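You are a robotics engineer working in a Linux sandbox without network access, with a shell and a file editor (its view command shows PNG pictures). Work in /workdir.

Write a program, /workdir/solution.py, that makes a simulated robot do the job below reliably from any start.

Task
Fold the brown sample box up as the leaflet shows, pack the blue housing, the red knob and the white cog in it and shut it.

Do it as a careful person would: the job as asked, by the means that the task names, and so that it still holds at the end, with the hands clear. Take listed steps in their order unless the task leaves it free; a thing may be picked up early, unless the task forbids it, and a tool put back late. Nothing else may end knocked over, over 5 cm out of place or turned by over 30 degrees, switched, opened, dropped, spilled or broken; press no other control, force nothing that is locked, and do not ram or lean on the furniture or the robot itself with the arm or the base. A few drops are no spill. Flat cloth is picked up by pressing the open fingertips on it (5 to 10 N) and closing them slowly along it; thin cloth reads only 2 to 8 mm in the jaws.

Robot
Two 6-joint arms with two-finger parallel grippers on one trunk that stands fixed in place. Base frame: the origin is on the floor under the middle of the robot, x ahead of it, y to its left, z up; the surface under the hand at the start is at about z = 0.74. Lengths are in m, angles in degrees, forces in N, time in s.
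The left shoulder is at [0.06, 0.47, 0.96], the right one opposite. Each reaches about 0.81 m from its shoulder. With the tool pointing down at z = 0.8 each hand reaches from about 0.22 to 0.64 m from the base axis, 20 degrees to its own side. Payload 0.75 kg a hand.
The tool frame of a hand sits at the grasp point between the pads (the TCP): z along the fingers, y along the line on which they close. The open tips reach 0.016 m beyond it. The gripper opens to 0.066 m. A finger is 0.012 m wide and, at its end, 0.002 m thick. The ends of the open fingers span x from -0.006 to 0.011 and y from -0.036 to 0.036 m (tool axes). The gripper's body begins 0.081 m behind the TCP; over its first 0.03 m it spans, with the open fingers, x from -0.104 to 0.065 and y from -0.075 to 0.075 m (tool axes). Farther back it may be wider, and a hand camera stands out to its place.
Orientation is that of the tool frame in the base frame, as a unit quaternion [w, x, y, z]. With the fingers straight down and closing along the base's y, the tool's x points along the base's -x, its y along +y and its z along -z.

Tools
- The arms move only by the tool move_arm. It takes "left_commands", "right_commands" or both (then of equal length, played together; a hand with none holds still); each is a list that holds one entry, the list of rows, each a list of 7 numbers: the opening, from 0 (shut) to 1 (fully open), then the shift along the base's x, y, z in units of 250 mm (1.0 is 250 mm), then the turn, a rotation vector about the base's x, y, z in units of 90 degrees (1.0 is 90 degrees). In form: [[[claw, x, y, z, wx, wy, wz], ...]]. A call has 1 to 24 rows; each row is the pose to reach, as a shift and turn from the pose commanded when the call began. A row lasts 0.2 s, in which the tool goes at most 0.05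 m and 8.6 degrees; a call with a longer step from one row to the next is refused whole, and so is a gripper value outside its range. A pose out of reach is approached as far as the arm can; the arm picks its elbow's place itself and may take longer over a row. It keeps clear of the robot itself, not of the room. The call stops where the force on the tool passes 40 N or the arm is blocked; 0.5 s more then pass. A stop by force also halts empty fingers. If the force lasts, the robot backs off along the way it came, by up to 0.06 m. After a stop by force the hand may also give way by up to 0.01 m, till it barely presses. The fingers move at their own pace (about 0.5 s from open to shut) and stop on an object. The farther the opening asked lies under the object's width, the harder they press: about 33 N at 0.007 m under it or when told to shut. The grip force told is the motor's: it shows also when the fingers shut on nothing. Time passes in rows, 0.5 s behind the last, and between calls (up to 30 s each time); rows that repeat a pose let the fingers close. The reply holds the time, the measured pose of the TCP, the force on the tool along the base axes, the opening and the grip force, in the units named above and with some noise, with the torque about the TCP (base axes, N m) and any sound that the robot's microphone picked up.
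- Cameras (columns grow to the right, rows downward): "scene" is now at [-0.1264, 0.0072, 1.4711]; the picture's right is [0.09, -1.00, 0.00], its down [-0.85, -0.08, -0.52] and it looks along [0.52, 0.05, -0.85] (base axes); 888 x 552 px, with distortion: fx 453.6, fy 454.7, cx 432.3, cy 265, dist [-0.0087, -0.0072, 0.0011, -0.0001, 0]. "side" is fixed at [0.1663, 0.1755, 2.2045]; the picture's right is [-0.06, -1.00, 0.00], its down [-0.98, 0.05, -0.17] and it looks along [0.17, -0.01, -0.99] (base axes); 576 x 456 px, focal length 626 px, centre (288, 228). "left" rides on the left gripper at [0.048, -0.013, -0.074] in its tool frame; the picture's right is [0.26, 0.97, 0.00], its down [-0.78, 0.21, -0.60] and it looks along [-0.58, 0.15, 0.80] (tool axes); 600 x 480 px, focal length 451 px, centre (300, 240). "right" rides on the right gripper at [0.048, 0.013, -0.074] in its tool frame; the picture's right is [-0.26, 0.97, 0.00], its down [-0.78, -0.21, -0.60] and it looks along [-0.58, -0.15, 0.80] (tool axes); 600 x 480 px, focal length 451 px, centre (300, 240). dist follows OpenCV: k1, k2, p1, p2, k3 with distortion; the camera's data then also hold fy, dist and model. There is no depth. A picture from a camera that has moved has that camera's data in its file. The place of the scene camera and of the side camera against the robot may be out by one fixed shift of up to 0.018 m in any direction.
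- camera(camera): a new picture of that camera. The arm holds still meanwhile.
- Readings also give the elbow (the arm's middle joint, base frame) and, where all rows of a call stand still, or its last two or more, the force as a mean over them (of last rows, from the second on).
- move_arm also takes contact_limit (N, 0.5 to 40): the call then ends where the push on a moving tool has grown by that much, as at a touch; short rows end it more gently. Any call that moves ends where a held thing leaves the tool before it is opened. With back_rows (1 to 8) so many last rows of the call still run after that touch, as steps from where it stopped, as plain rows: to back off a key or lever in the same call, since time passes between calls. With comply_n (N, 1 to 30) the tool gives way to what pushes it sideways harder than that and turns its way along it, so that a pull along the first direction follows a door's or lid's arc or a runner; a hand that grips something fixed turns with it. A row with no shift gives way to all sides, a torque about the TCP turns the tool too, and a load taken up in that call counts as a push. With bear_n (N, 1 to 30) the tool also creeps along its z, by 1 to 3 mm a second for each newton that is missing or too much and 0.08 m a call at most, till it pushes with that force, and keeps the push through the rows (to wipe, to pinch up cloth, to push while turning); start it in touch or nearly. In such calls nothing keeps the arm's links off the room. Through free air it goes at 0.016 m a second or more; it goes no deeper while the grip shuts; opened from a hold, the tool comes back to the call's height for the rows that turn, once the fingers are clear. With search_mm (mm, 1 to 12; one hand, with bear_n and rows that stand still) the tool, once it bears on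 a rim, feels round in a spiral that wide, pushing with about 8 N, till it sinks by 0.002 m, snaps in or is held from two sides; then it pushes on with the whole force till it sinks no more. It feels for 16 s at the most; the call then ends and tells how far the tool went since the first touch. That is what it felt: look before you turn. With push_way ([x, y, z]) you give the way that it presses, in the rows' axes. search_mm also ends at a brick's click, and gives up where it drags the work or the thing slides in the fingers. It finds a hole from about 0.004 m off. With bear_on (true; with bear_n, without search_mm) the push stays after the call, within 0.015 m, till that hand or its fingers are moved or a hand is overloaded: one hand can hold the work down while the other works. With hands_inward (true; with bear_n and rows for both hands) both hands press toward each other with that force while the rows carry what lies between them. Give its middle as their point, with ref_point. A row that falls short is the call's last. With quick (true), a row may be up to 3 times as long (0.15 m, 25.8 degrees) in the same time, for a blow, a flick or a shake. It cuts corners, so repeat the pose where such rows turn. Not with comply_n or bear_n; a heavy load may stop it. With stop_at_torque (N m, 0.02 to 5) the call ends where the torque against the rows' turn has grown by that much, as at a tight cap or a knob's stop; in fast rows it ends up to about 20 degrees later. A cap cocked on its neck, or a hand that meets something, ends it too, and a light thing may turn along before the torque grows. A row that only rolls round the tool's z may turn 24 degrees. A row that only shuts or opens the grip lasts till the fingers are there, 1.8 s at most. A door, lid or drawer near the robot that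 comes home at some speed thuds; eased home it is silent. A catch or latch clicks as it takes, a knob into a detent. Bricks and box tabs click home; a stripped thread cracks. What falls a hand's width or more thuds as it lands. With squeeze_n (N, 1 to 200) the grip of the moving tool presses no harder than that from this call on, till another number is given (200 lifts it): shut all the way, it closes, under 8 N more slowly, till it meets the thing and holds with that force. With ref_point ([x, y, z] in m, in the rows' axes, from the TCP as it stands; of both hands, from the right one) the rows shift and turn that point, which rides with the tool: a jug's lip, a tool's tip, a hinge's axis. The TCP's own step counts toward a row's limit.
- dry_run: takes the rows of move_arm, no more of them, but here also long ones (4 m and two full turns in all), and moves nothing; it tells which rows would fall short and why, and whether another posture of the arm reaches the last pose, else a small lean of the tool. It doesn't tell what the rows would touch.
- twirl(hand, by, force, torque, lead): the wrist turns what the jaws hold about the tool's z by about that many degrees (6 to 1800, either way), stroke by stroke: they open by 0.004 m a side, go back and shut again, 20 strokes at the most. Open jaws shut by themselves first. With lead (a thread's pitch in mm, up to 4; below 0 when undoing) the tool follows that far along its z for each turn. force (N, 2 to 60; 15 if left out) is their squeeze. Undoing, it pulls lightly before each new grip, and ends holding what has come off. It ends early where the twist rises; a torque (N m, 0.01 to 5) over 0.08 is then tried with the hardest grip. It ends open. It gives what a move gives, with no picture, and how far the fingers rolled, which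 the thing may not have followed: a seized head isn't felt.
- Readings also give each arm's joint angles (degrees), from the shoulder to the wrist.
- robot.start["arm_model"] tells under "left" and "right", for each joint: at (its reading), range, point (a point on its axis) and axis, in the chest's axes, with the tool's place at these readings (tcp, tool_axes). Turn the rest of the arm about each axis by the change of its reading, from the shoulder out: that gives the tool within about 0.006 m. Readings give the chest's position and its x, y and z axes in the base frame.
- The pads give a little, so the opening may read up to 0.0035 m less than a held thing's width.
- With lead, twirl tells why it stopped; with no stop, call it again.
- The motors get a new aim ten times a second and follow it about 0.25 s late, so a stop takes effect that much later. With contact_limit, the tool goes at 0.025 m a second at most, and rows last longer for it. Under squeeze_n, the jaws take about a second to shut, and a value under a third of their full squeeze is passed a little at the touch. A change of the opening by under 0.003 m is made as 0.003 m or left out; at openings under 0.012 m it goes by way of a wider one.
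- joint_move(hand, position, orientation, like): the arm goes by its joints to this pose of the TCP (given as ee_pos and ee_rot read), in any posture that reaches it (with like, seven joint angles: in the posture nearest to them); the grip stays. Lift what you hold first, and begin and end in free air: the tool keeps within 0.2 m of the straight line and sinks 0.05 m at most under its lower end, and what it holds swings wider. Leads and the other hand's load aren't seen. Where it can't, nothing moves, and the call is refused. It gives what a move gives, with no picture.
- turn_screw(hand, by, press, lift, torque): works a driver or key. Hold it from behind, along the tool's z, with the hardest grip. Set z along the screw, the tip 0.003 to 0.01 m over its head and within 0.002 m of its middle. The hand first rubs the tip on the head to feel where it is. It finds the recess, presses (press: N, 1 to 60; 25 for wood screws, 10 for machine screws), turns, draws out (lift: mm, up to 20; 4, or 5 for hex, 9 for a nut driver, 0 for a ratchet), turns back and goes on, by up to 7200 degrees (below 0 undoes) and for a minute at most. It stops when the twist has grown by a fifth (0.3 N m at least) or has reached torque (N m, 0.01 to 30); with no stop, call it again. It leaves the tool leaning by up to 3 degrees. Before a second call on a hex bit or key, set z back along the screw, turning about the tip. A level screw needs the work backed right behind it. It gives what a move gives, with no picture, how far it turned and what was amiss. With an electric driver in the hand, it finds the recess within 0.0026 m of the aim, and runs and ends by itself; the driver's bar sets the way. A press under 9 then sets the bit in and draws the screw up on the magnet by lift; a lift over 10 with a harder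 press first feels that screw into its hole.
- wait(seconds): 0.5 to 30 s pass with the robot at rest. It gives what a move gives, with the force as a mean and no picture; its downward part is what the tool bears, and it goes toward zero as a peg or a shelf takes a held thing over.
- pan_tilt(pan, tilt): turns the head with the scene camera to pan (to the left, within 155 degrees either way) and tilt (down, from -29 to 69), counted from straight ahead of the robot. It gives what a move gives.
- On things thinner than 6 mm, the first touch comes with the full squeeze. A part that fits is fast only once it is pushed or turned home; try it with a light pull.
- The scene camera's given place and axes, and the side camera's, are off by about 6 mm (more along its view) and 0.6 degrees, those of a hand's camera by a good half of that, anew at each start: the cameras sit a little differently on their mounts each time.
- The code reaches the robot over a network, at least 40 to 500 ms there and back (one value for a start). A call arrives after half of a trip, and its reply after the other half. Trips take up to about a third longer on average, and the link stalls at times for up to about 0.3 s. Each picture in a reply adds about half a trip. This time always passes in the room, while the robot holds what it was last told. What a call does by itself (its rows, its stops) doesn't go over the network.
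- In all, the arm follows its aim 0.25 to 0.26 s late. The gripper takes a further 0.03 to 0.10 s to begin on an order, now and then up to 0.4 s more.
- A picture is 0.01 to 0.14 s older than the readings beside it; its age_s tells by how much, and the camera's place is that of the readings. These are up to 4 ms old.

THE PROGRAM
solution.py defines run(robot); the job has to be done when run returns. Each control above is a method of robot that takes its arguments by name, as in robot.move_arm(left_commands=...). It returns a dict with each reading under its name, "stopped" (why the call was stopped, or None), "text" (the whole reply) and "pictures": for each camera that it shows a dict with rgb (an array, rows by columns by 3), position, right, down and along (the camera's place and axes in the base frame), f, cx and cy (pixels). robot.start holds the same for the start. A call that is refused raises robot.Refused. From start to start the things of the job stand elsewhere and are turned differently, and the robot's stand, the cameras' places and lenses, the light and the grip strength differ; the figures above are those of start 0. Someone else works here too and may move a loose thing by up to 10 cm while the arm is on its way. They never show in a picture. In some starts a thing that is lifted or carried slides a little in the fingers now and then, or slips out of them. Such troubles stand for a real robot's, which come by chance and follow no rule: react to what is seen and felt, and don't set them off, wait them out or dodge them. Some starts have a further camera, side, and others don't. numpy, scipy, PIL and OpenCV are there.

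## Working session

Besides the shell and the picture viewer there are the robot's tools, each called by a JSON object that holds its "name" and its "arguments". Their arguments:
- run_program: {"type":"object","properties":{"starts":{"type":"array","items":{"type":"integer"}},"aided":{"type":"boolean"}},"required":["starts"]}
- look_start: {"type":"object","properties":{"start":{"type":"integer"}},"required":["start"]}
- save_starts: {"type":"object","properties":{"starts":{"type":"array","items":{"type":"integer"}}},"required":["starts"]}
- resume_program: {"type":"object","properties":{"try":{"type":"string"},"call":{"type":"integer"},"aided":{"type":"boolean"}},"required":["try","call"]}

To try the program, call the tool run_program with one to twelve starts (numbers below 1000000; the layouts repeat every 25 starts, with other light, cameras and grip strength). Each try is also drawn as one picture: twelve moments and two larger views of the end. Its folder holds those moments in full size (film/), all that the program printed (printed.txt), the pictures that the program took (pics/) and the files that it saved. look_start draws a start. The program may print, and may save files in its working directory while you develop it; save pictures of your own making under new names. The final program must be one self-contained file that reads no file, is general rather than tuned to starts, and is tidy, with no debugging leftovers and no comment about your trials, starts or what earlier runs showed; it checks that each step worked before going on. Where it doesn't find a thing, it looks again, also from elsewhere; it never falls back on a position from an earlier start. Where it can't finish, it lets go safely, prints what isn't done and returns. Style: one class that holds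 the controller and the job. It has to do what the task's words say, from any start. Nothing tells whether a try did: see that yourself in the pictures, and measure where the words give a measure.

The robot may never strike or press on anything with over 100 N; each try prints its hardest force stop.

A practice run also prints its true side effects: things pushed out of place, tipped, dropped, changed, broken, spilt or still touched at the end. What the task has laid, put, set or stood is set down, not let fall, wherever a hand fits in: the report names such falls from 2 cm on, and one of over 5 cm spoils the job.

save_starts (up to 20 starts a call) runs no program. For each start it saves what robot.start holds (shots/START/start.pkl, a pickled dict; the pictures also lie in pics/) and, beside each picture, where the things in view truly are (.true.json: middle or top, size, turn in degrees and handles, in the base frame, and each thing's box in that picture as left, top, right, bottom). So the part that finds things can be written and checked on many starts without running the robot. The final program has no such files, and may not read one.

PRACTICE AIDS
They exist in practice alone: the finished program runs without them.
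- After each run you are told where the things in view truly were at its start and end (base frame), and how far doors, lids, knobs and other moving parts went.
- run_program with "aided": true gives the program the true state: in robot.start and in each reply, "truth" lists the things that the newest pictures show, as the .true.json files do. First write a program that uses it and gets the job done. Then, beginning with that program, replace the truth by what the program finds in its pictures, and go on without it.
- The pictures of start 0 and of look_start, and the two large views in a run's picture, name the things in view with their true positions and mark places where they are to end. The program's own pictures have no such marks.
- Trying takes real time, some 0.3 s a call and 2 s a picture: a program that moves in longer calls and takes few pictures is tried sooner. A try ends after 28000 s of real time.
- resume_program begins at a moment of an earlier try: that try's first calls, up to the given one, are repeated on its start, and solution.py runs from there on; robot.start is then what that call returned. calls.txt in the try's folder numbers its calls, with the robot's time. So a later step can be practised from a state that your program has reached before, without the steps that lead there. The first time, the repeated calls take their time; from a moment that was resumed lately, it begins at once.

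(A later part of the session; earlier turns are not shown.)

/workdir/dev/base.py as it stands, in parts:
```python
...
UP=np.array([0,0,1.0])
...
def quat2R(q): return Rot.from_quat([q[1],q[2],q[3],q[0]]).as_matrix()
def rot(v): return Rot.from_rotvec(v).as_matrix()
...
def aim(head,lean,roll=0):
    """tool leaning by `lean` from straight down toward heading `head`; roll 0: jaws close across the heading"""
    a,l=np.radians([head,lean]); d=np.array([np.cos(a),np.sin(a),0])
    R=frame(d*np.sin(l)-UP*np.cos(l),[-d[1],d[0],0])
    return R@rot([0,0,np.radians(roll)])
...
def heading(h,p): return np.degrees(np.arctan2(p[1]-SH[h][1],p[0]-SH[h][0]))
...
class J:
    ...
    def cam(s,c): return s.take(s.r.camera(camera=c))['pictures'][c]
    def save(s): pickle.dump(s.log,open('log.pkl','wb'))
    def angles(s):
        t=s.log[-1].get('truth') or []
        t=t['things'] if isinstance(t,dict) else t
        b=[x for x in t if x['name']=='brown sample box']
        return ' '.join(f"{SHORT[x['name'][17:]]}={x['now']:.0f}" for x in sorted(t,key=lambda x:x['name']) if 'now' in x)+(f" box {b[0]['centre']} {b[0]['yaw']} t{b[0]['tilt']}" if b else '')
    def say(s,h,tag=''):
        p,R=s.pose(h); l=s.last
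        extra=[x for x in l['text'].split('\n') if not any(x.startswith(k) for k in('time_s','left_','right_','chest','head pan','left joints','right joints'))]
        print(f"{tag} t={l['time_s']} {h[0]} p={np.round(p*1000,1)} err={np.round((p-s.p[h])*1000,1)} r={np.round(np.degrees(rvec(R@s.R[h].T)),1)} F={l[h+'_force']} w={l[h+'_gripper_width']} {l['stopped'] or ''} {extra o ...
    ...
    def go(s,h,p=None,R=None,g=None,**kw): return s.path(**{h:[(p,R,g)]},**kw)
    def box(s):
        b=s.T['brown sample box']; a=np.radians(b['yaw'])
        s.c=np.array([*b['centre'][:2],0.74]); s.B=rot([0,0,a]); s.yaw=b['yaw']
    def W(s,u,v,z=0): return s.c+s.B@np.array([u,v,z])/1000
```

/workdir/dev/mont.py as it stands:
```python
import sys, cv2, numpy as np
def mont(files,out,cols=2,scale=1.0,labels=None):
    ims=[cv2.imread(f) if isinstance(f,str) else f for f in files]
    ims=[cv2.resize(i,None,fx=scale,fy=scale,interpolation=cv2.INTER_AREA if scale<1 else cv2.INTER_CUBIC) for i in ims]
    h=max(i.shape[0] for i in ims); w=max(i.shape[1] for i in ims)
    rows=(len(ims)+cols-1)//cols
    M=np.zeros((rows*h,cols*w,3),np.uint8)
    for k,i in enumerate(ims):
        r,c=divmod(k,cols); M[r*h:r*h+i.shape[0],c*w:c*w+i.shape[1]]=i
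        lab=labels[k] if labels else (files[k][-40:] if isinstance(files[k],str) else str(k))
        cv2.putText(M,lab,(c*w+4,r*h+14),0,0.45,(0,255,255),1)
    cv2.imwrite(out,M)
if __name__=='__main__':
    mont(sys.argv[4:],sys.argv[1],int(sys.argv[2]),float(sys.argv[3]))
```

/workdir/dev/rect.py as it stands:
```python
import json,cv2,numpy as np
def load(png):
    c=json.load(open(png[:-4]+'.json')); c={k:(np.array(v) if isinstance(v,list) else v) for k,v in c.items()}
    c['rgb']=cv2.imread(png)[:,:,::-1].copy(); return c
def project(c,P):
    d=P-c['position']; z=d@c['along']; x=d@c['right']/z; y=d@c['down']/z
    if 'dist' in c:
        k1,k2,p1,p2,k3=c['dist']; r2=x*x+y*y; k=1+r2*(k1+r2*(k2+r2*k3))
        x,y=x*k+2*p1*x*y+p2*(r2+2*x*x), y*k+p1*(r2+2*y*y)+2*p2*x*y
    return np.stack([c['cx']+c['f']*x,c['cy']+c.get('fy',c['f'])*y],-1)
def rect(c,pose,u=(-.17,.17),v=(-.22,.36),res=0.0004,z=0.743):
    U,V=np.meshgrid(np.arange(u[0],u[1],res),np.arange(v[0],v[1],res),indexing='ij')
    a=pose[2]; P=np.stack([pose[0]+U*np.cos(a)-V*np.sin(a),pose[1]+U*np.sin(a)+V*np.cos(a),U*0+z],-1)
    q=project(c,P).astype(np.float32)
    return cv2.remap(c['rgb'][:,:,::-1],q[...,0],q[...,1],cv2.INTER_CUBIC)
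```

View /workdir/v/m1.png

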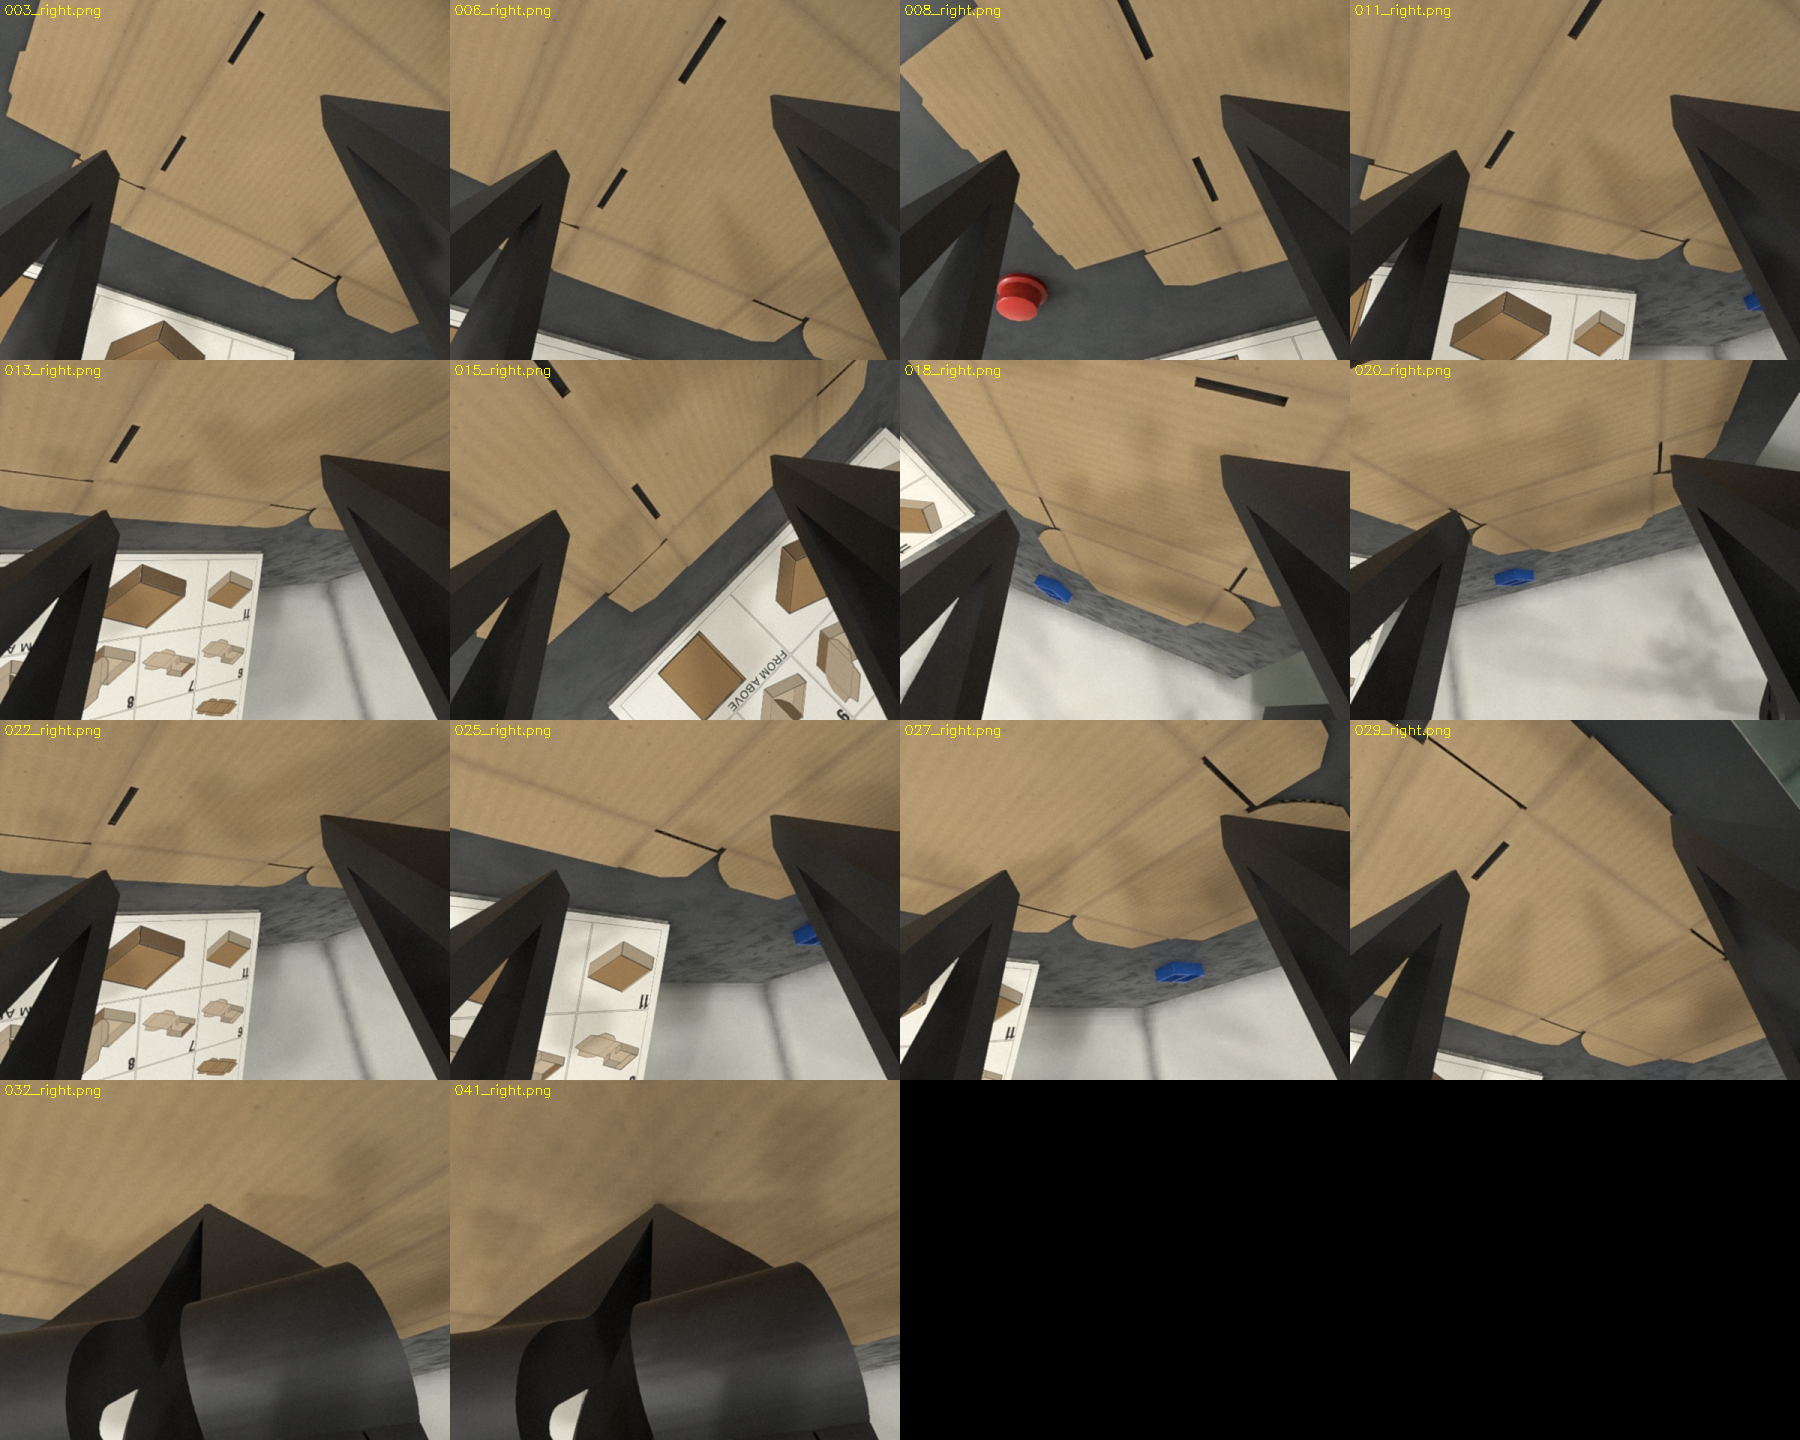

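```bash
cd /workdir/dev; cat > flat.py <<'E'
import numpy as np, cv2
from scipy.ndimage import map_coordinates
from rect import project, load
from base import rot, rvec, quat2R
HALF=[(0,-191),(33,-191),(34,-194),(66,-194),(67,-191),(85.5,-191),(88.5,-141.6),(89,-134.8),(91.5,-134.8),(93,-137),(133,-137),(143,-118),(143,-78.2),(144.5,-78.2),(144.5,78.2),(143,78.2),(143,118),(133,137),(93,137),(90,134.5),(87,134.5),(87,139),(98,143),(110,153),(122,170),(132,189),(132,262),(87,279),(87,287.5),(82,287.5),(70,331),(0,331)]
OUT=np.array(HALF[1:-1]+[(-u,v) for u,v in HALF[-2:0:-1]],float)  # CCW
SLOTS=[np.array([(32*s,-77.3),(32*s,-72.8),(68*s,-72.8),(68*s,-77.3)][::s],float) for s in(1,-1)]
def samples(step=4):
    P=[];N=[]
    for poly in [OUT]+SLOTS:
        for a,b in zip(poly,np.roll(poly,-1,0)):
            L=np.linalg.norm(b-a)
            if L<4: continue
            n=max(1,int(L/step)); d=(b-a)/L
            for t in (np.arange(n)+.5)/n: P.append(a+t*(b-a)); N.append((d[1],-d[0]))
    return np.array(P),np.array(N)
def brown(rgb):
    f=cv2.GaussianBlur(rgb.astype(np.float32),(0,0),0.8)
    return f[...,0]-f[...,2]-0.6*np.abs(f[...,0]+f[...,2]-2*f[...,1])
def moved(c,x,piv):
    R=rot(x[3:6]); d=dict(c)
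    d['position']=R@(c['position']-piv)+piv+x[:3]
    for k in('right','down','along'): d[k]=R@c[k]
    return d
def fit(c,pose,piv,mask=None,sig=(.008,.07)):
    P,N=samples(); B=rot([0,0,pose[2]]); c0=np.array([pose[0],pose[1],.743])
    X=c0+np.c_[P,0*P[:,0]]@B.T/1000; NN=np.c_[N,0*N[:,0]]@B.T
    f=brown(c['rgb']); H,W=f.shape
    x=np.zeros(6); prior=np.diag(1/np.array([sig[0]]*3+[sig[1]]*3))
    ok0=((X-c['position'])@c['along']>0.03)
    X=X[ok0];NN=NN[ok0]
    for rng in (45,30,20,12,8,5,4,3):
        cc=moved(c,x,piv); q=project(cc,X); t=project(cc,X+np.cross([0,0,1],NN)*1e-3)-q; n=np.c_[t[:,1],-t[:,0]]; n/=np.linalg.norm(n,axis=1)[:,None]
        n*=np.sign(((project(cc,X+NN*1e-3)-q)*n).sum(1))[:,None]
        s=np.arange(-rng-2,rng+2.1,.5); pts=q[:,None]+n[:,None]*s[None,:,None]
        v=map_coordinates(f,[pts[...,1],pts[...,0]],order=1,cval=np.nan)
        if mask is not None: v[map_coordinates(mask,[pts[...,1],pts[...,0]],order=0)>0]=np.nan
        g=np.nan_to_num(v[:,:-4]-v[:,4:]); k=g.argmax(1); i=np.arange(len(k)); ok=(g[i,k]>15)&(k>0)&(k<g.shape[1]-1)
        k=np.clip(k,1,g.shape[1]-2); a,b,d=g[i,k-1],g[i,k],g[i,k+1]; off=s[k+2]+.25*(a-d)/np.minimum(a-2*b+d,-1e-6)
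        tgt=q+n*off[:,None]
        for it in range(4):
            res=lambda x:((project(moved(c,x,piv),X[ok])-tgt[ok])*n[ok]).sum(1)
            r=res(x); Jm=np.stack([(res(x+1e-5*e)-r)/1e-5 for e in np.eye(6)],1)
            sc=max(rng/4,.8); w=1/np.sqrt(1+(r/sc)**2)/sc
            A=np.vstack([Jm*w[:,None],prior]); x=x+np.linalg.lstsq(A,-np.r_[r*w,prior@x],rcond=None)[0]
    cov=np.linalg.inv(A.T@A)
    return x,np.sqrt(np.diag(cov)),ok.sum(),np.median(np.abs(r)),q,tgt[ok]
def fingermask(h):
    m=np.zeros((480,600),np.uint8)
    for poly in ([(0,300),(150,185),(182,230),(140,480),(0,480)],[(420,115),(600,130),(600,480),(570,480),(420,175)]):
        p=np.array(poly); 
        if h=='left': p[:,0]=600-p[:,0]
        cv2.fillPoly(m,[p],1)
    return cv2.dilate(m,np.ones((15,15)))
if __name__=='__main__':
    import pickle,glob,sys
    from geo import POSE
    from mont import mont
    np.set_printoptions(suppress=True,linewidth=200)
    d='../runs/004_start4/'; L=pickle.load(open(d+'log.pkl','rb')); ims=[]
    for h in('right','left'):
      fs=sorted(glob.glob(d+f'pics/*_{h}.png')); ls=[l for l in L if h in l['cams']]
      for f,l in list(zip(fs,ls))[:13]:
        c=load(f); p=np.array(l[h+'_ee_pos']); R=quat2R(l[h+'_ee_rot'])
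        b=[t for t in l['truth'] if t['name']=='brown sample box']
        pose=POSE[4] if h=='right' or f==fs[0] else (.434,-.021,POSE[4][2])
        x,sd,n,e,q,t=fit(c,pose,p,fingermask(h))
        print(f[-13:],np.round(x[:3]*1e3,1),np.round(np.degrees(x[3:]),1),'tool',np.round(np.degrees(R.T@x[3:]),1),np.round(R.T@x[:3]*1e3,1),'sd',np.round(sd[:3]*1e3,1),n,round(e,2),l[h+'_joint angles'])
        im=c['rgb'][:,:,::-1].copy()
        for a in q: 
            if np.abs(a).max()<2000: cv2.circle(im,tuple(np.round(a).astype(int)),1,(0,255,0),-1)
        ims.append(im)
    mont(ims[:12],'../v/m1.png',4,.75)
E
python3 flat.py
```

```text
000_right.png [-5.  -0.5 -7.9] [-0.2  1.  -1.6] tool [0.2 1.  1.6] [ 4.9 -0.4  8. ] sd [0.9 1.5 0.9] 147 0.23 [51.7, 14.8, 0.0, 76.7, 0.1, 89.5, 51.4]Traceback (most recent call last):
  File "/workdir/dev/flat.py", line 64, in <module>
    c=load(f); p=np.array(l[h+'_ee_pos']); R=quat2R(l[h+'_ee_rot'])
                          ~^^^^^^^^^^^^^
KeyError: 'right_ee_pos'
```

View /workdir/v/m1.png

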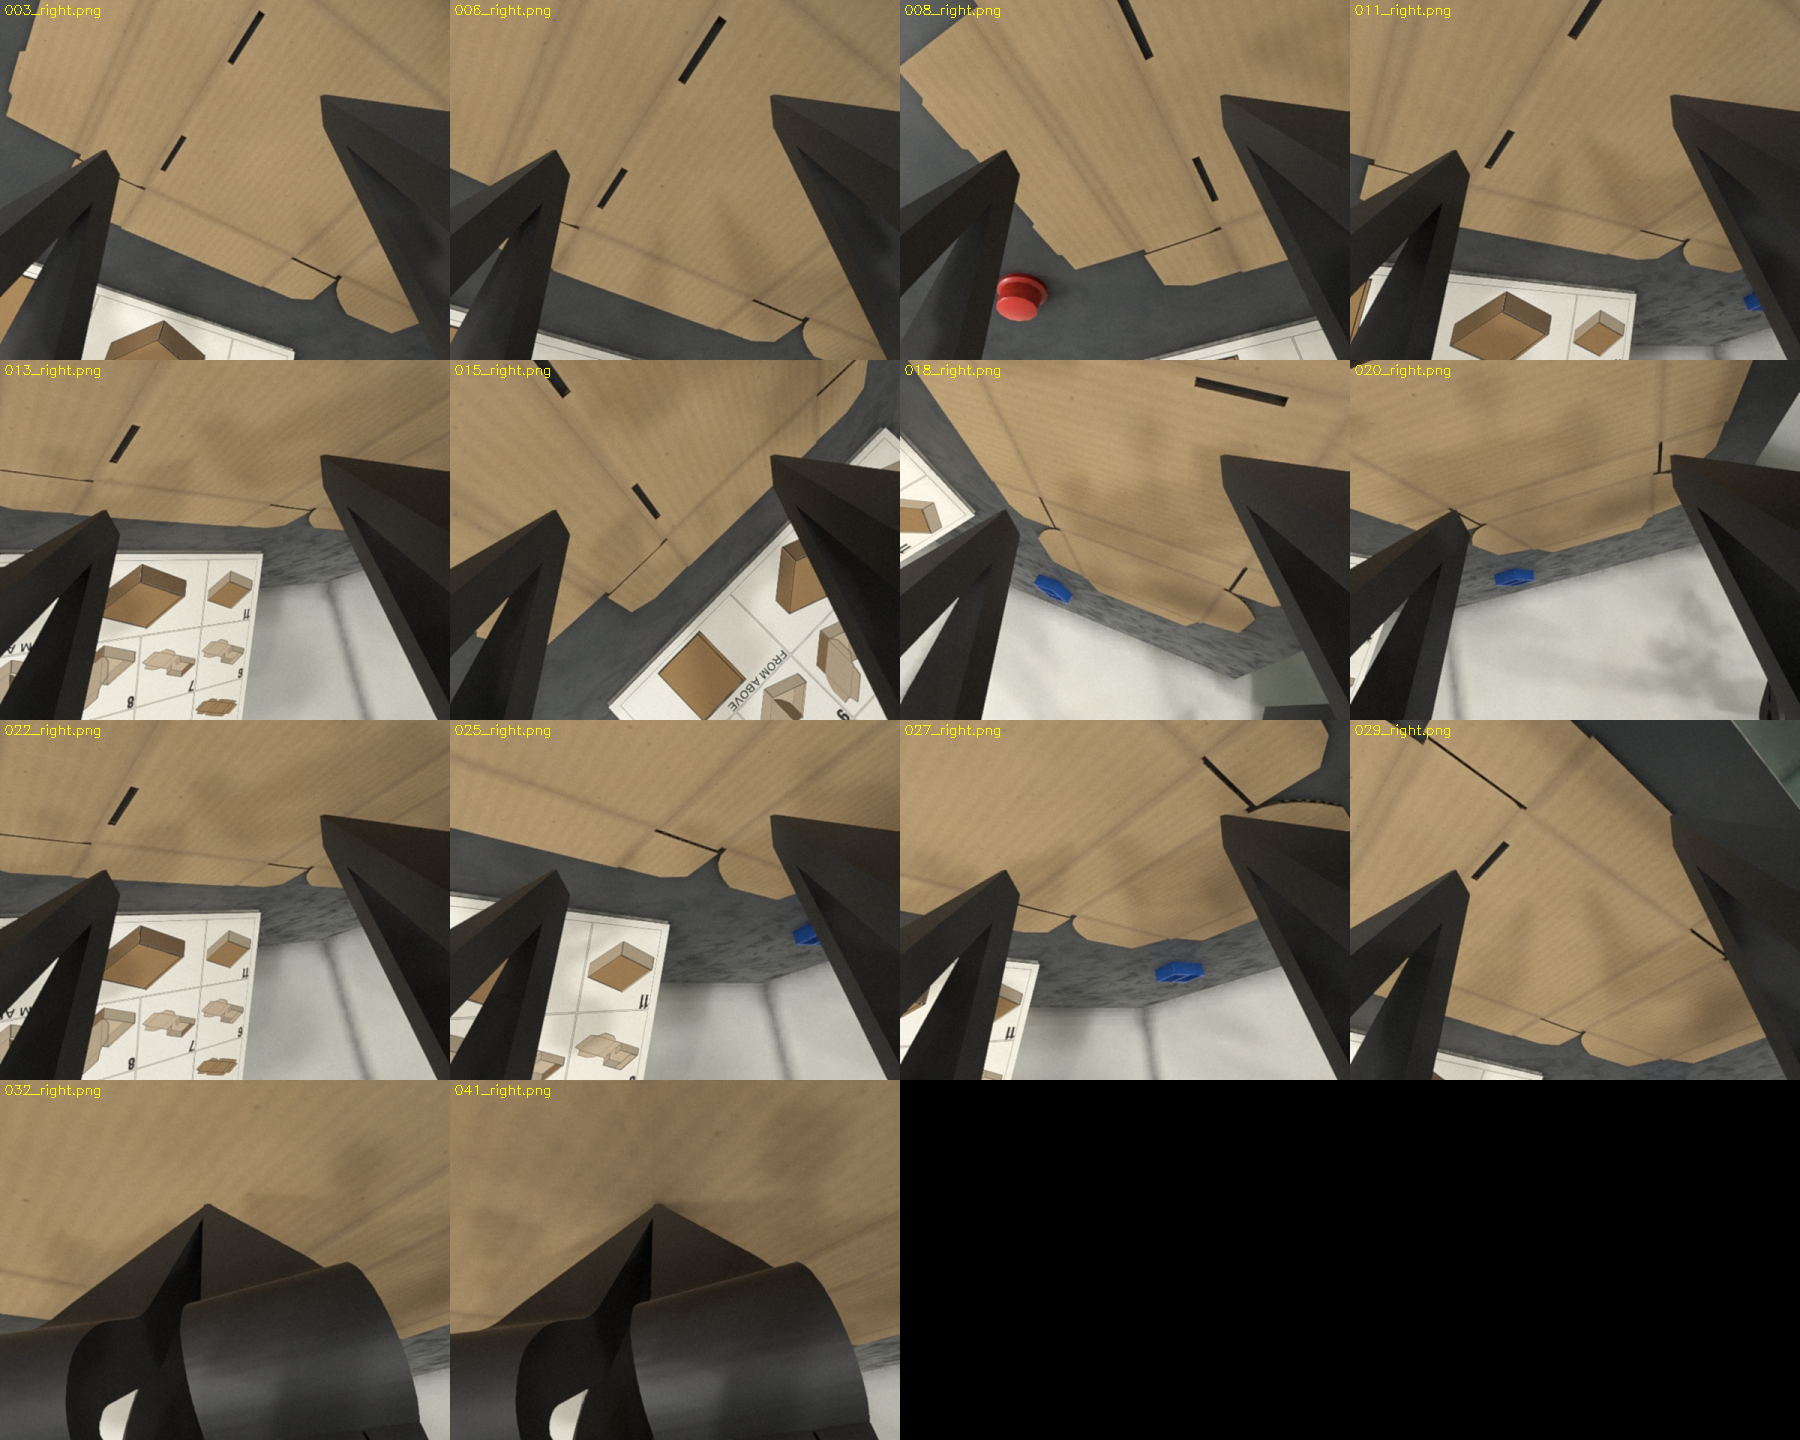

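```bash
cd /workdir/dev; cat >> rect.py <<'E'
def loadlog(d):
    import pickle,glob
    L=pickle.load(open(d+'/log.pkl','rb')); last={}
    for i,l in enumerate(L):
        last={**last,**l}; L[i]=last
    for h in('left','right','scene','side'):
        fs=sorted(glob.glob(d+f'/pics/*_{h}.png')); ls=[l for l in L if h in l['cams']]
        if len(fs)!=len(ls): print('mismatch',h,len(fs),len(ls))
        for f,l in zip(fs[::-1],ls[::-1]): l.setdefault('files',{})[h]=f
    return L
E
sed -i "s/L=pickle.load(open(d+'log.pkl','rb')); ims/from rect import loadlog; L=loadlog(d); ims/" flat.py; python3 flat.py
```

```text
000_right.png [-5.  -0.5 -7.9] [-0.2  1.  -1.6] tool [0.2 1.  1.6] [ 4.9 -0.4  8. ] sd [0.9 1.5 0.9] 147 0.23 [51.7, 14.8, 0.0, 76.7, 0.1, 89.5, 51.4]
003_right.png [-5.  -3.4 -4.6] [-0.6  1.2 -2. ] tool [-0.5  1.2  2. ] [5.9 1.3 4.7] sd [0.5 0.2 0.3] 170 0.22 [47.5, 32.2, 0.0, 74.0, 0.6, 74.4, -0.1]
006_right.png [-4.1 -3.7 -2.9] [-0.6  1.6 -2.2] tool [-0.7  1.5  2.2] [5.4 0.5 2.9] sd [0.3 0.2 0.6] 122 0.32 [47.5, 36.3, 0.0, 77.8, 0.6, 65.7, -0.2]
008_right.png [-2.2 -1.2 -2.3] [ 0.5  1.5 -1.9] tool [-0.1  1.5  1.9] [ 1.9 -1.7  2.3] sd [0.3 0.2 0.3] 115 0.35 [47.5, 36.6, 0.0, 78.3, -0.2, 65.1, 59.8]
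011_right.png [-2.1 -3.5 -5.9] [-0.3  1.6 -2.2] tool [-0.2  1.3  2.4] [ 5.6 -0.9  4.3] sd [0.3 0.2 0.4] 123 0.23 [47.1, 27.8, 0.0, 98.4, 1.8, 35.3, -1.6]
013_right.png [-1.5 -2.8 -5.4] [-0.   2.3 -1.9] tool [-0.1  1.5  2.6] [ 5.8 -0.8  2.3] sd [1.1 0.3 1.3] 101 0.27 [47.1, 23.5, 0.0, 114.6, 13.8, 3.5, -14.6]
015_right.png [ 2.   0.7 -5.1] [ 0.5  1.8 -1.6] tool [0.6 0.6 2.3] [-0.  -2.1  5.1] sd [0.4 0.1 0.5] 100 0.22 [47.0, 23.4, 0.0, 115.4, 16.7, 1.9, 43.5]
018_right.png [ 1.4 -7.8 -6.5] [-0.1  2.2 -2.2] tool [-1.2  0.8  2.7] [9.4 3.5 2.1] sd [0.3 0.2 0.2] 204 0.17 [46.9, 23.3, 0.0, 114.7, 16.3, 4.8, -76.6]
020_right.png [-1.4 -3.1 -1.2] [ 0.2  2.3 -1.4] tool [-0.9 -0.1  2.5] [ 3.2  1.3 -1.1] sd [0.6 0.3 0.3] 128 0.12 [35.4, 27.6, 0.0, 105.2, 59.1, 37.2, -98.5]
022_right.png [-2.4 -2.2 -4.5] [ 0.3  2.5 -1.9] tool [-0.4  1.4  2.8] [5.3 0.2 1.4] sd [1.  0.3 1.3] 100 0.2 [46.4, 23.5, 0.0, 115.2, 40.4, 3.1, -40.8]
025_right.png [-8.1 -5.6 -4. ] [-0.8  1.4 -2.9] tool [0.9 1.5 2.8] [10.2  2.7 -1.4] sd [2.6 2.1 2.7] 85 0.2 [50.6, 40.3, 0.0, 76.5, -0.9, 32.4, 0.5]
027_right.png [-1.8 -6.4 -5.9] [-0.7  2.  -2.3] tool [-0.   1.7  2.7] [ 8.5 -1.8  2. ] sd [0.4 0.6 0.4] 116 0.2 [58.4, 32.0, 0.0, 93.0, -0.7, 25.3, 0.1]
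029_right.png [-2.5 -5.7 -1.8] [-1.   1.9 -2.4] tool [-0.6  1.9  2.6] [ 6.4 -0.9  0.6] sd [0.1 0.2 0.6] 151 0.16 [57.2, 21.8, 0.0, 104.0, -0.2, 43.7, -0.4]
/000_left.png [ 4.2  5.4 -9.9] [-0.2  2.6  2. ] tool [ 0.2  2.6 -1.9] [-4.3  5.3  9.9] sd [0.6 0.5 0.6] 158 0.29 [52.6, 19.9, 0.0, 78.2, 0.1, 82.9, 52.3]
/052_left.png [  4.3   1.3 -12.6] [-0.5  1.   2.8] tool [ 1.1  0.4 -2.8] [-2.3  4.  12.5] sd [1.4 2.4 1.4] 95 0.23 [42.6, 25.7, 0.0, 84.7, 1.0, 70.0, -0.7]
/054_left.png [ 1.2  2.8 -1.1] [-0.   2.6  3.3] tool [ 1.8  1.8 -3.3] [1.  2.9 1.1] sd [1.8 3.4 5.8] 83 0.19 [42.6, 30.3, 0.0, 88.5, 1.0, 61.3, -0.8]
/056_left.png [ 5.2 -1.2 -6.4] [-0.1  1.9  2.8] tool [ 1.8 -0.7 -2.8] [0.  5.5 6.3] sd [1.1 0.8 1.2] 91 0.26 [42.7, 31.1, 0.0, 87.8, 1.2, 62.7, -60.8]
/059_left.png [ 2.4  3.8 -0.4] [-0.1  2.6  3.8] tool [ 0.6  1.7 -4.3] [1.  4.4 0. ] sd [2.9 4.  5.7] 75 0.17 [42.6, 22.2, 0.0, 107.3, 2.6, 31.8, -2.8]
/061_left.png [ 9.1  0.2 -4.3] [-0.5  1.9  4. ] tool [-1.1  1.  -4.3] [-2.5  6.5  7.2] sd [3.1 3.9 4.5] 81 0.12 [42.8, 18.5, 0.0, 121.5, 21.8, 3.3, -22.6]
/063_left.png [ 8.8 -0.5 -6.1] [-0.4  1.6  4.5] tool [-0.1  1.9 -4.5] [4.  4.3 9. ] sd [1.3 0.2 0.8] 160 0.14 [43.3, 18.4, 0.0, 121.7, -9.1, 2.9, -50.5]
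/066_left.png [14.2  1.  -9.9] [-1.4  1.4  3. ] tool [-0.2 -0.2 -3.6] [-10.    4.3  13.5] sd [1.  1.7 1. ] 86 0.1 [42.8, 18.5, 0.0, 122.4, 67.6, 1.7, -8.6]
/068_left.png [-21.9  34.8 -27.1] [-3.2 -8.6  1.3] tool [-7.1 -4.2  4.1] [ 46.1 -17.2  -1.5] sd [1.3 3.5 0.6] 62 0.68 [31.0, 22.6, 0.0, 113.3, 60.5, 35.3, -100.4]
/071_left.png [ 9.1 -1.5 -3.5] [-1.2  1.7  3.8] tool [-0.7  0.3 -4.2] [-3.9  5.3  7.3] sd [2.7 3.6 3.9] 84 0.1 [42.4, 18.7, 0.0, 122.1, 59.5, 2.4, -60.3]
/073_left.png [11.8  1.8 -2.5] [-0.4  3.2  3.3] tool [ 0.5  1.9 -4.2] [-4.5  9.8  5.6] sd [2.1 1.6 6.5] 73 0.14 [47.5, 33.7, 0.0, 88.8, -1.5, 27.3, 1.2]
/075_left.png [10.4 -0.  -7.3] [0.4 1.9 4.7] tool [-1.1  1.5 -4.7] [-1.6  8.5  9.4] sd [2.8 1.7 1.9] 82 0.19 [55.6, 25.8, 0.0, 104.7, -2.1, 20.2, 2.2]
/078_left.png [ 9.1  1.6 -6.6] [0.4 2.2 3.9] tool [ 0.8  1.6 -4.1] [-3.   8.2  7.2] sd [0.1 0.2 0.7] 148 0.25 [53.1, 15.2, 0.0, 115.5, -0.6, 39.2, 0.4]
```

```bash
cd /workdir/dev; python3 - <<'E'
import pickle
L=pickle.load(open('../runs/004_start4/log.pkl','rb'))
for l in L[-12:]:
    print(l.get('time_s'),list(l['cams']),[t['centre'] for t in l.get('truth',[]) if t['name']=='brown sample box'],len(l.get('truth',[])))
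E
cat >> base.py <<'E'
    def touch(s,h,p,R,g=None,start=.02):
        """lower till the reading stops following; returns read z at contact"""
        p=np.array(p,float); s.go(h,p+UP*start,R,g,hold=1)
        s.go(h,p-UP*.018,R,step=.006,hold=2)
        return s.pose(h)[0][2]
E
cat > e2.py <<'E'
def tipto(p,R,y=0,x=0.0025): return np.array(p)-R@np.array([x,y,0.016])
def run(robot):
    np.set_printoptions(suppress=True,linewidth=200)
    j=J(robot); j.box(); robot.pan_tilt(pan=0,tilt=55)
    CL=np.array([.009,.001,-.006]); CR=np.array([-.0025,-.005,-.003])
    p=j.W(0,50,3); R=aim(heading('left',p),30)
    j.go('left',tipto(p,R)-CL+UP*.04,R,0)
    j.go('left',tipto(p,R)-CL-UP*.016,R,step=.008,hold=2); j.say('left','press')
    R=aim(10,25,90); print(R)
    e=j.W(-144.5-12,-30,0); y=0.034 if R[2,1]<0 else -0.034
    q=tipto(e,R,y)-CR
    j.go('right',q+UP*.05,R,1); j.cam('right')
    j.go('right',q-UP*.009,R,step=.008,hold=2); j.say('right','down'); j.cam('right')
    zc=j.pose('right')[0][2]; q[2]=zc-.004
    U=j.B[:,0]
    j.go('right',q+U*.022,R,step=.004,hold=2); j.say('right','in'); j.cam('right'); print(j.angles())
    for dz,du in((.004,.022),(.008,.022),(.014,.023),(.02,.025),(.03,.03)):
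        j.go('right',q+U*du+UP*dz,R,step=.004,hold=1); j.say('right','up'); j.cam('right'); print(j.angles())
    j.cam('scene'); print(j.angles())
    j.save()
E
cat base.py e2.py > ../solution.py
```

```text
89.2 [] [[0.43, -0.023, 0.741]] 16
90.8 [] [[0.43, -0.023, 0.741]] 16
92.3 [] [[0.431, -0.023, 0.741]] 16
93.8 [] [[0.431, -0.023, 0.741]] 16
None ['left'] [[0.431, -0.023, 0.741]] 16
95.4 [] [[0.431, -0.023, 0.741]] 16
96.7 [] [[0.431, -0.023, 0.741]] 16
98.2 [] [[0.431, -0.023, 0.741]] 16
99.7 [] [[0.43, -0.023, 0.741]] 16
None ['scene'] [[0.43, -0.023, 0.741]] 16
101.5 [] [[0.427, -0.022, 0.742]] 16
104.5 [] [[0.427, -0.022, 0.742]] 16
```

{"name": "run_program", "arguments": {"starts": [4], "aided": true}}

```text
start 4: the program ran to its end; ended at 23 s after 20 calls; force stops 0; side effects: sample box is still touched; picture: runs/005_start4/film.png
truly, at the start (base frame, m): brown sample box middle [0.435, -0.02, 0.741], turned -2.0 degrees; blue housing middle [0.62, 0.39, 0.75], turned 100.0 degrees; brown sample box inside top [0.435, -0.019, 0.743], turned -2.0 degrees; red knob middle [0.516, -0.27, 0.75], turned -91.0 degrees; white cog middle [0.295, -0.218, 0.75], turned -129.0 degrees; brown sample box left back ear middle [0.321, 0.091, 0.741], turned to 0.0 degrees (shut 90.0, open 0.0); brown sample box left lid wing middle [0.335, 0.198, 0.741], turned to 0.0 degrees (shut 90.0, open 0.0); brown sample box back wall middle [0.438, 0.088, 0.741], turned to -0.0 degrees (shut 90.0, open 0.0); brown sample box left side middle [0.317, -0.016, 0.741], turned to 0.0 degrees (shut 90.0, open 0.0); brown sample box lid middle [0.442, 0.191, 0.741], turned to 0.0 degrees (shut 90.0, open 0.0); brown sample box left front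 ear middle [0.313, -0.124, 0.741], turned to -0.0 degrees (shut 90.0, open 0.0); brown sample box front wall middle [0.431, -0.129, 0.741], turned to -0.0 degrees (shut 90.0, open 0.0); brown sample box wall top middle [0.43, -0.158, 0.741], turned to -0.0 degrees (shut 90.0, open 0.0); brown sample box inner wall middle [0.429, -0.188, 0.741], turned to -0.0 degrees (shut 90.0, open 0.0); brown sample box lid flap middle [0.446, 0.289, 0.741], turned to 0.0 degrees (shut 90.0, open 0.0); brown sample box right back ear middle [0.556, 0.083, 0.741], turned to 0.0 degrees (shut 90.0, open 0.0)
truly, at the end (base frame, m): brown sample box middle [0.437, -0.022, 0.741], turned -2.0 degrees; blue housing middle [0.62, 0.39, 0.75], turned 100.0 degrees; brown sample box inside top [0.437, -0.02, 0.743], turned -2.0 degrees; red knob middle [0.516, -0.27, 0.75], turned -91.0 degrees; white cog middle [0.295, -0.218, 0.75], turned -129.0 degrees; brown sample box back wall middle [0.44, 0.086, 0.741], turned to 0.0 degrees (shut 90.0, open 0.0); brown sample box left side middle [0.319, -0.018, 0.742], turned to 0.7 degrees (shut 90.0, open 0.0); brown sample box left front ear middle [0.316, -0.126, 0.742], turned to 0.0 degrees (shut 90.0, open 0.0); brown sample box left back ear middle [0.322, 0.089, 0.742], turned to 0.0 degrees (shut 90.0, open 0.0); brown sample box front wall middle [0.434, -0.13, 0.742], turned to 0.0 degrees (shut 90.0, open 0.0); brown sample box right back ear middle [0.558, 0.082, 0.742], turned to 0.0 degrees (shut 90.0, open 0.0); brown sample box right side middle [0.555, -0.026, 0.742], turned to 0.0 degrees (shut 90.0, open 0.0); brown sample box wall top middle [0.433, -0.16, 0.742], turned to -0.0 degrees (shut 90.0, open 0.0); brown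 sample box lid middle [0.443, 0.189, 0.742], turned to -0.0 degrees (shut 90.0, open 0.0); brown sample box inner wall middle [0.432, -0.19, 0.742], turned to -0.0 degrees (shut 90.0, open 0.0); brown sample box left lid wing middle [0.336, 0.196, 0.742], turned to 0.0 degrees (shut 90.0, open 0.0)
truly, parts that move: brown sample box left back ear turns from 90 (shut) to 0 (open) degrees: 0 at the start, 0 to 0 on the way, 0 at the end; brown sample box left lid wing turns from 90 (shut) to 0 (open) degrees: 0 at the start, 0 to 0 on the way, 0 at the end; brown sample box back wall turns from 90 (shut) to 0 (open) degrees: -0 at the start, -0 to -0 on the way, 0 at the end; brown sample box left side turns from 90 (shut) to 0 (open) degrees: 0 at the start, 0 to 1.1 on the way, 0.7 at the end; brown sample box lid turns from 90 (shut) to 0 (open) degrees: 0 at the start, 0 to 0 on the way, -0 at the end; brown sample box left front ear turns from 90 (shut) to 0 (open) degrees: -0 at the start, -0 to -0 on the way, 0 at the end; brown sample box front wall turns from 90 (shut) to 0 (open) degrees: -0 at the start, -0 to -0 on the way, 0 at the end; brown sample box wall top turns from 90 (shut) to 0 (open) degrees: -0 at the start, -0 to -0 on the way, -0 at the end
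press t=6.0 l p=[424.1  33.4 762.1] err=[ 0.1 -0.  14. ] r=[-1.   0.2 -0.6] F=[-10.4, 12.2, 19.4] w=0.0  
[[-0.17364818  0.89253894  0.41619774]
 [ 0.98480775  0.1573787   0.07338689]
 [-0.          0.42261826 -0.90630779]]
down t=12.0 r p=[303.3 -42.  770.8] err=[-0.9 -4.2  7.9] r=[-1.6 -0.1  0.1] F=[-3.4, -6.2, 11.1] w=0.0661  
in t=14.6 r p=[308.6 -35.7 771. ] err=[-17.6   2.9   4.2] r=[-1.3 -0.4  1.3] F=[-8.8, -9.3, 10.0] w=0.0661  
bw=0 fw=0 iw=-0 lbe=0 lfe=0 lw=0 ls=0 lid=-0 rbe=0 rs=0 wt=-0 box [0.436, -0.021, 0.741] -2.0 t0
up t=16.0 r p=[309.  -35.9 771. ] err=[-17.2   2.7   0.2] r=[-1.3 -0.1  1. ] F=[-7.9, -9.5, 3.7] w=0.0661  
bw=0 fw=0 iw=-0 lbe=0 lfe=0 lw=0 ls=0 lid=-0 rbe=0 rs=0 wt=-0 box [0.436, -0.022, 0.741] -2.0 t0
up t=17.4 r p=[309.5 -36.3 771.5] err=[-16.7   2.3  -3.3] r=[-1.4  0.1  0.7] F=[-6.5, -7.3, 0.3] w=0.0661  
bw=0 fw=0 iw=-0 lbe=0 lfe=0 lw=0 ls=1 lid=-0 rbe=0 rs=0 wt=-0 box [0.436, -0.022, 0.741] -2.0 t0
up t=19.0 r p=[310.4 -38.  771.7] err=[-16.8   0.6  -9.1] r=[-2.1  0.4  0.7] F=[-5.4, -2.3, -2.9] w=0.0661  
bw=0 fw=0 iw=-0 lbe=0 lfe=0 lw=0 ls=1 lid=-0 rbe=0 rs=0 wt=-0 box [0.437, -0.022, 0.741] -2.0 t0
up t=20.6 r p=[325.6 -48.2 775.5] err=[ -3.6  -9.5 -11.3] r=[-2.6  0.3 -0.9] F=[1.0, 2.0, -5.3] w=0.0661  
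bw=0 fw=0 iw=-0 lbe=0 lfe=0 lw=0 ls=1 lid=-0 rbe=0 rs=0 wt=-0 box [0.437, -0.022, 0.741] -2.0 t0
up t=22.5 r p=[328.5 -48.4 783.6] err=[ -5.7  -9.5 -13.2] r=[-2.8  0.3 -0.2] F=[0.2, 0.9, -6.9] w=0.0661  
bw=0 fw=0 iw=-0 lbe=0 lfe=0 lw=0 ls=1 lid=-0 rbe=0 rs=0 wt=-0 box [0.437, -0.022, 0.741] -2.0 t0
bw=0 fw=0 iw=-0 lbe=0 lfe=0 lw=0 ls=1 lid=-0 rbe=0 rs=0 wt=-0 box [0.437, -0.022, 0.741] -2.0 t0
```

```bash
cd /workdir/runs/005_start4; ls film | head -30; cd pics; python3 ../../../dev/mont.py /workdir/v/m1.png 3 1.0 $(ls *_right.png | tail -n +3 | head -7 | sed -n '1p;2p;5p;6p;7p') $(ls *scene.png | tail -1)
```

```text
00_0s.png
01_6s.png
02_6s.png
03_12s.png
04_12s.png
05_17s.png
06_17s.png
07_22s.png
08_22s.png
09_23s.png
10_23s.png
11_23s.png
```

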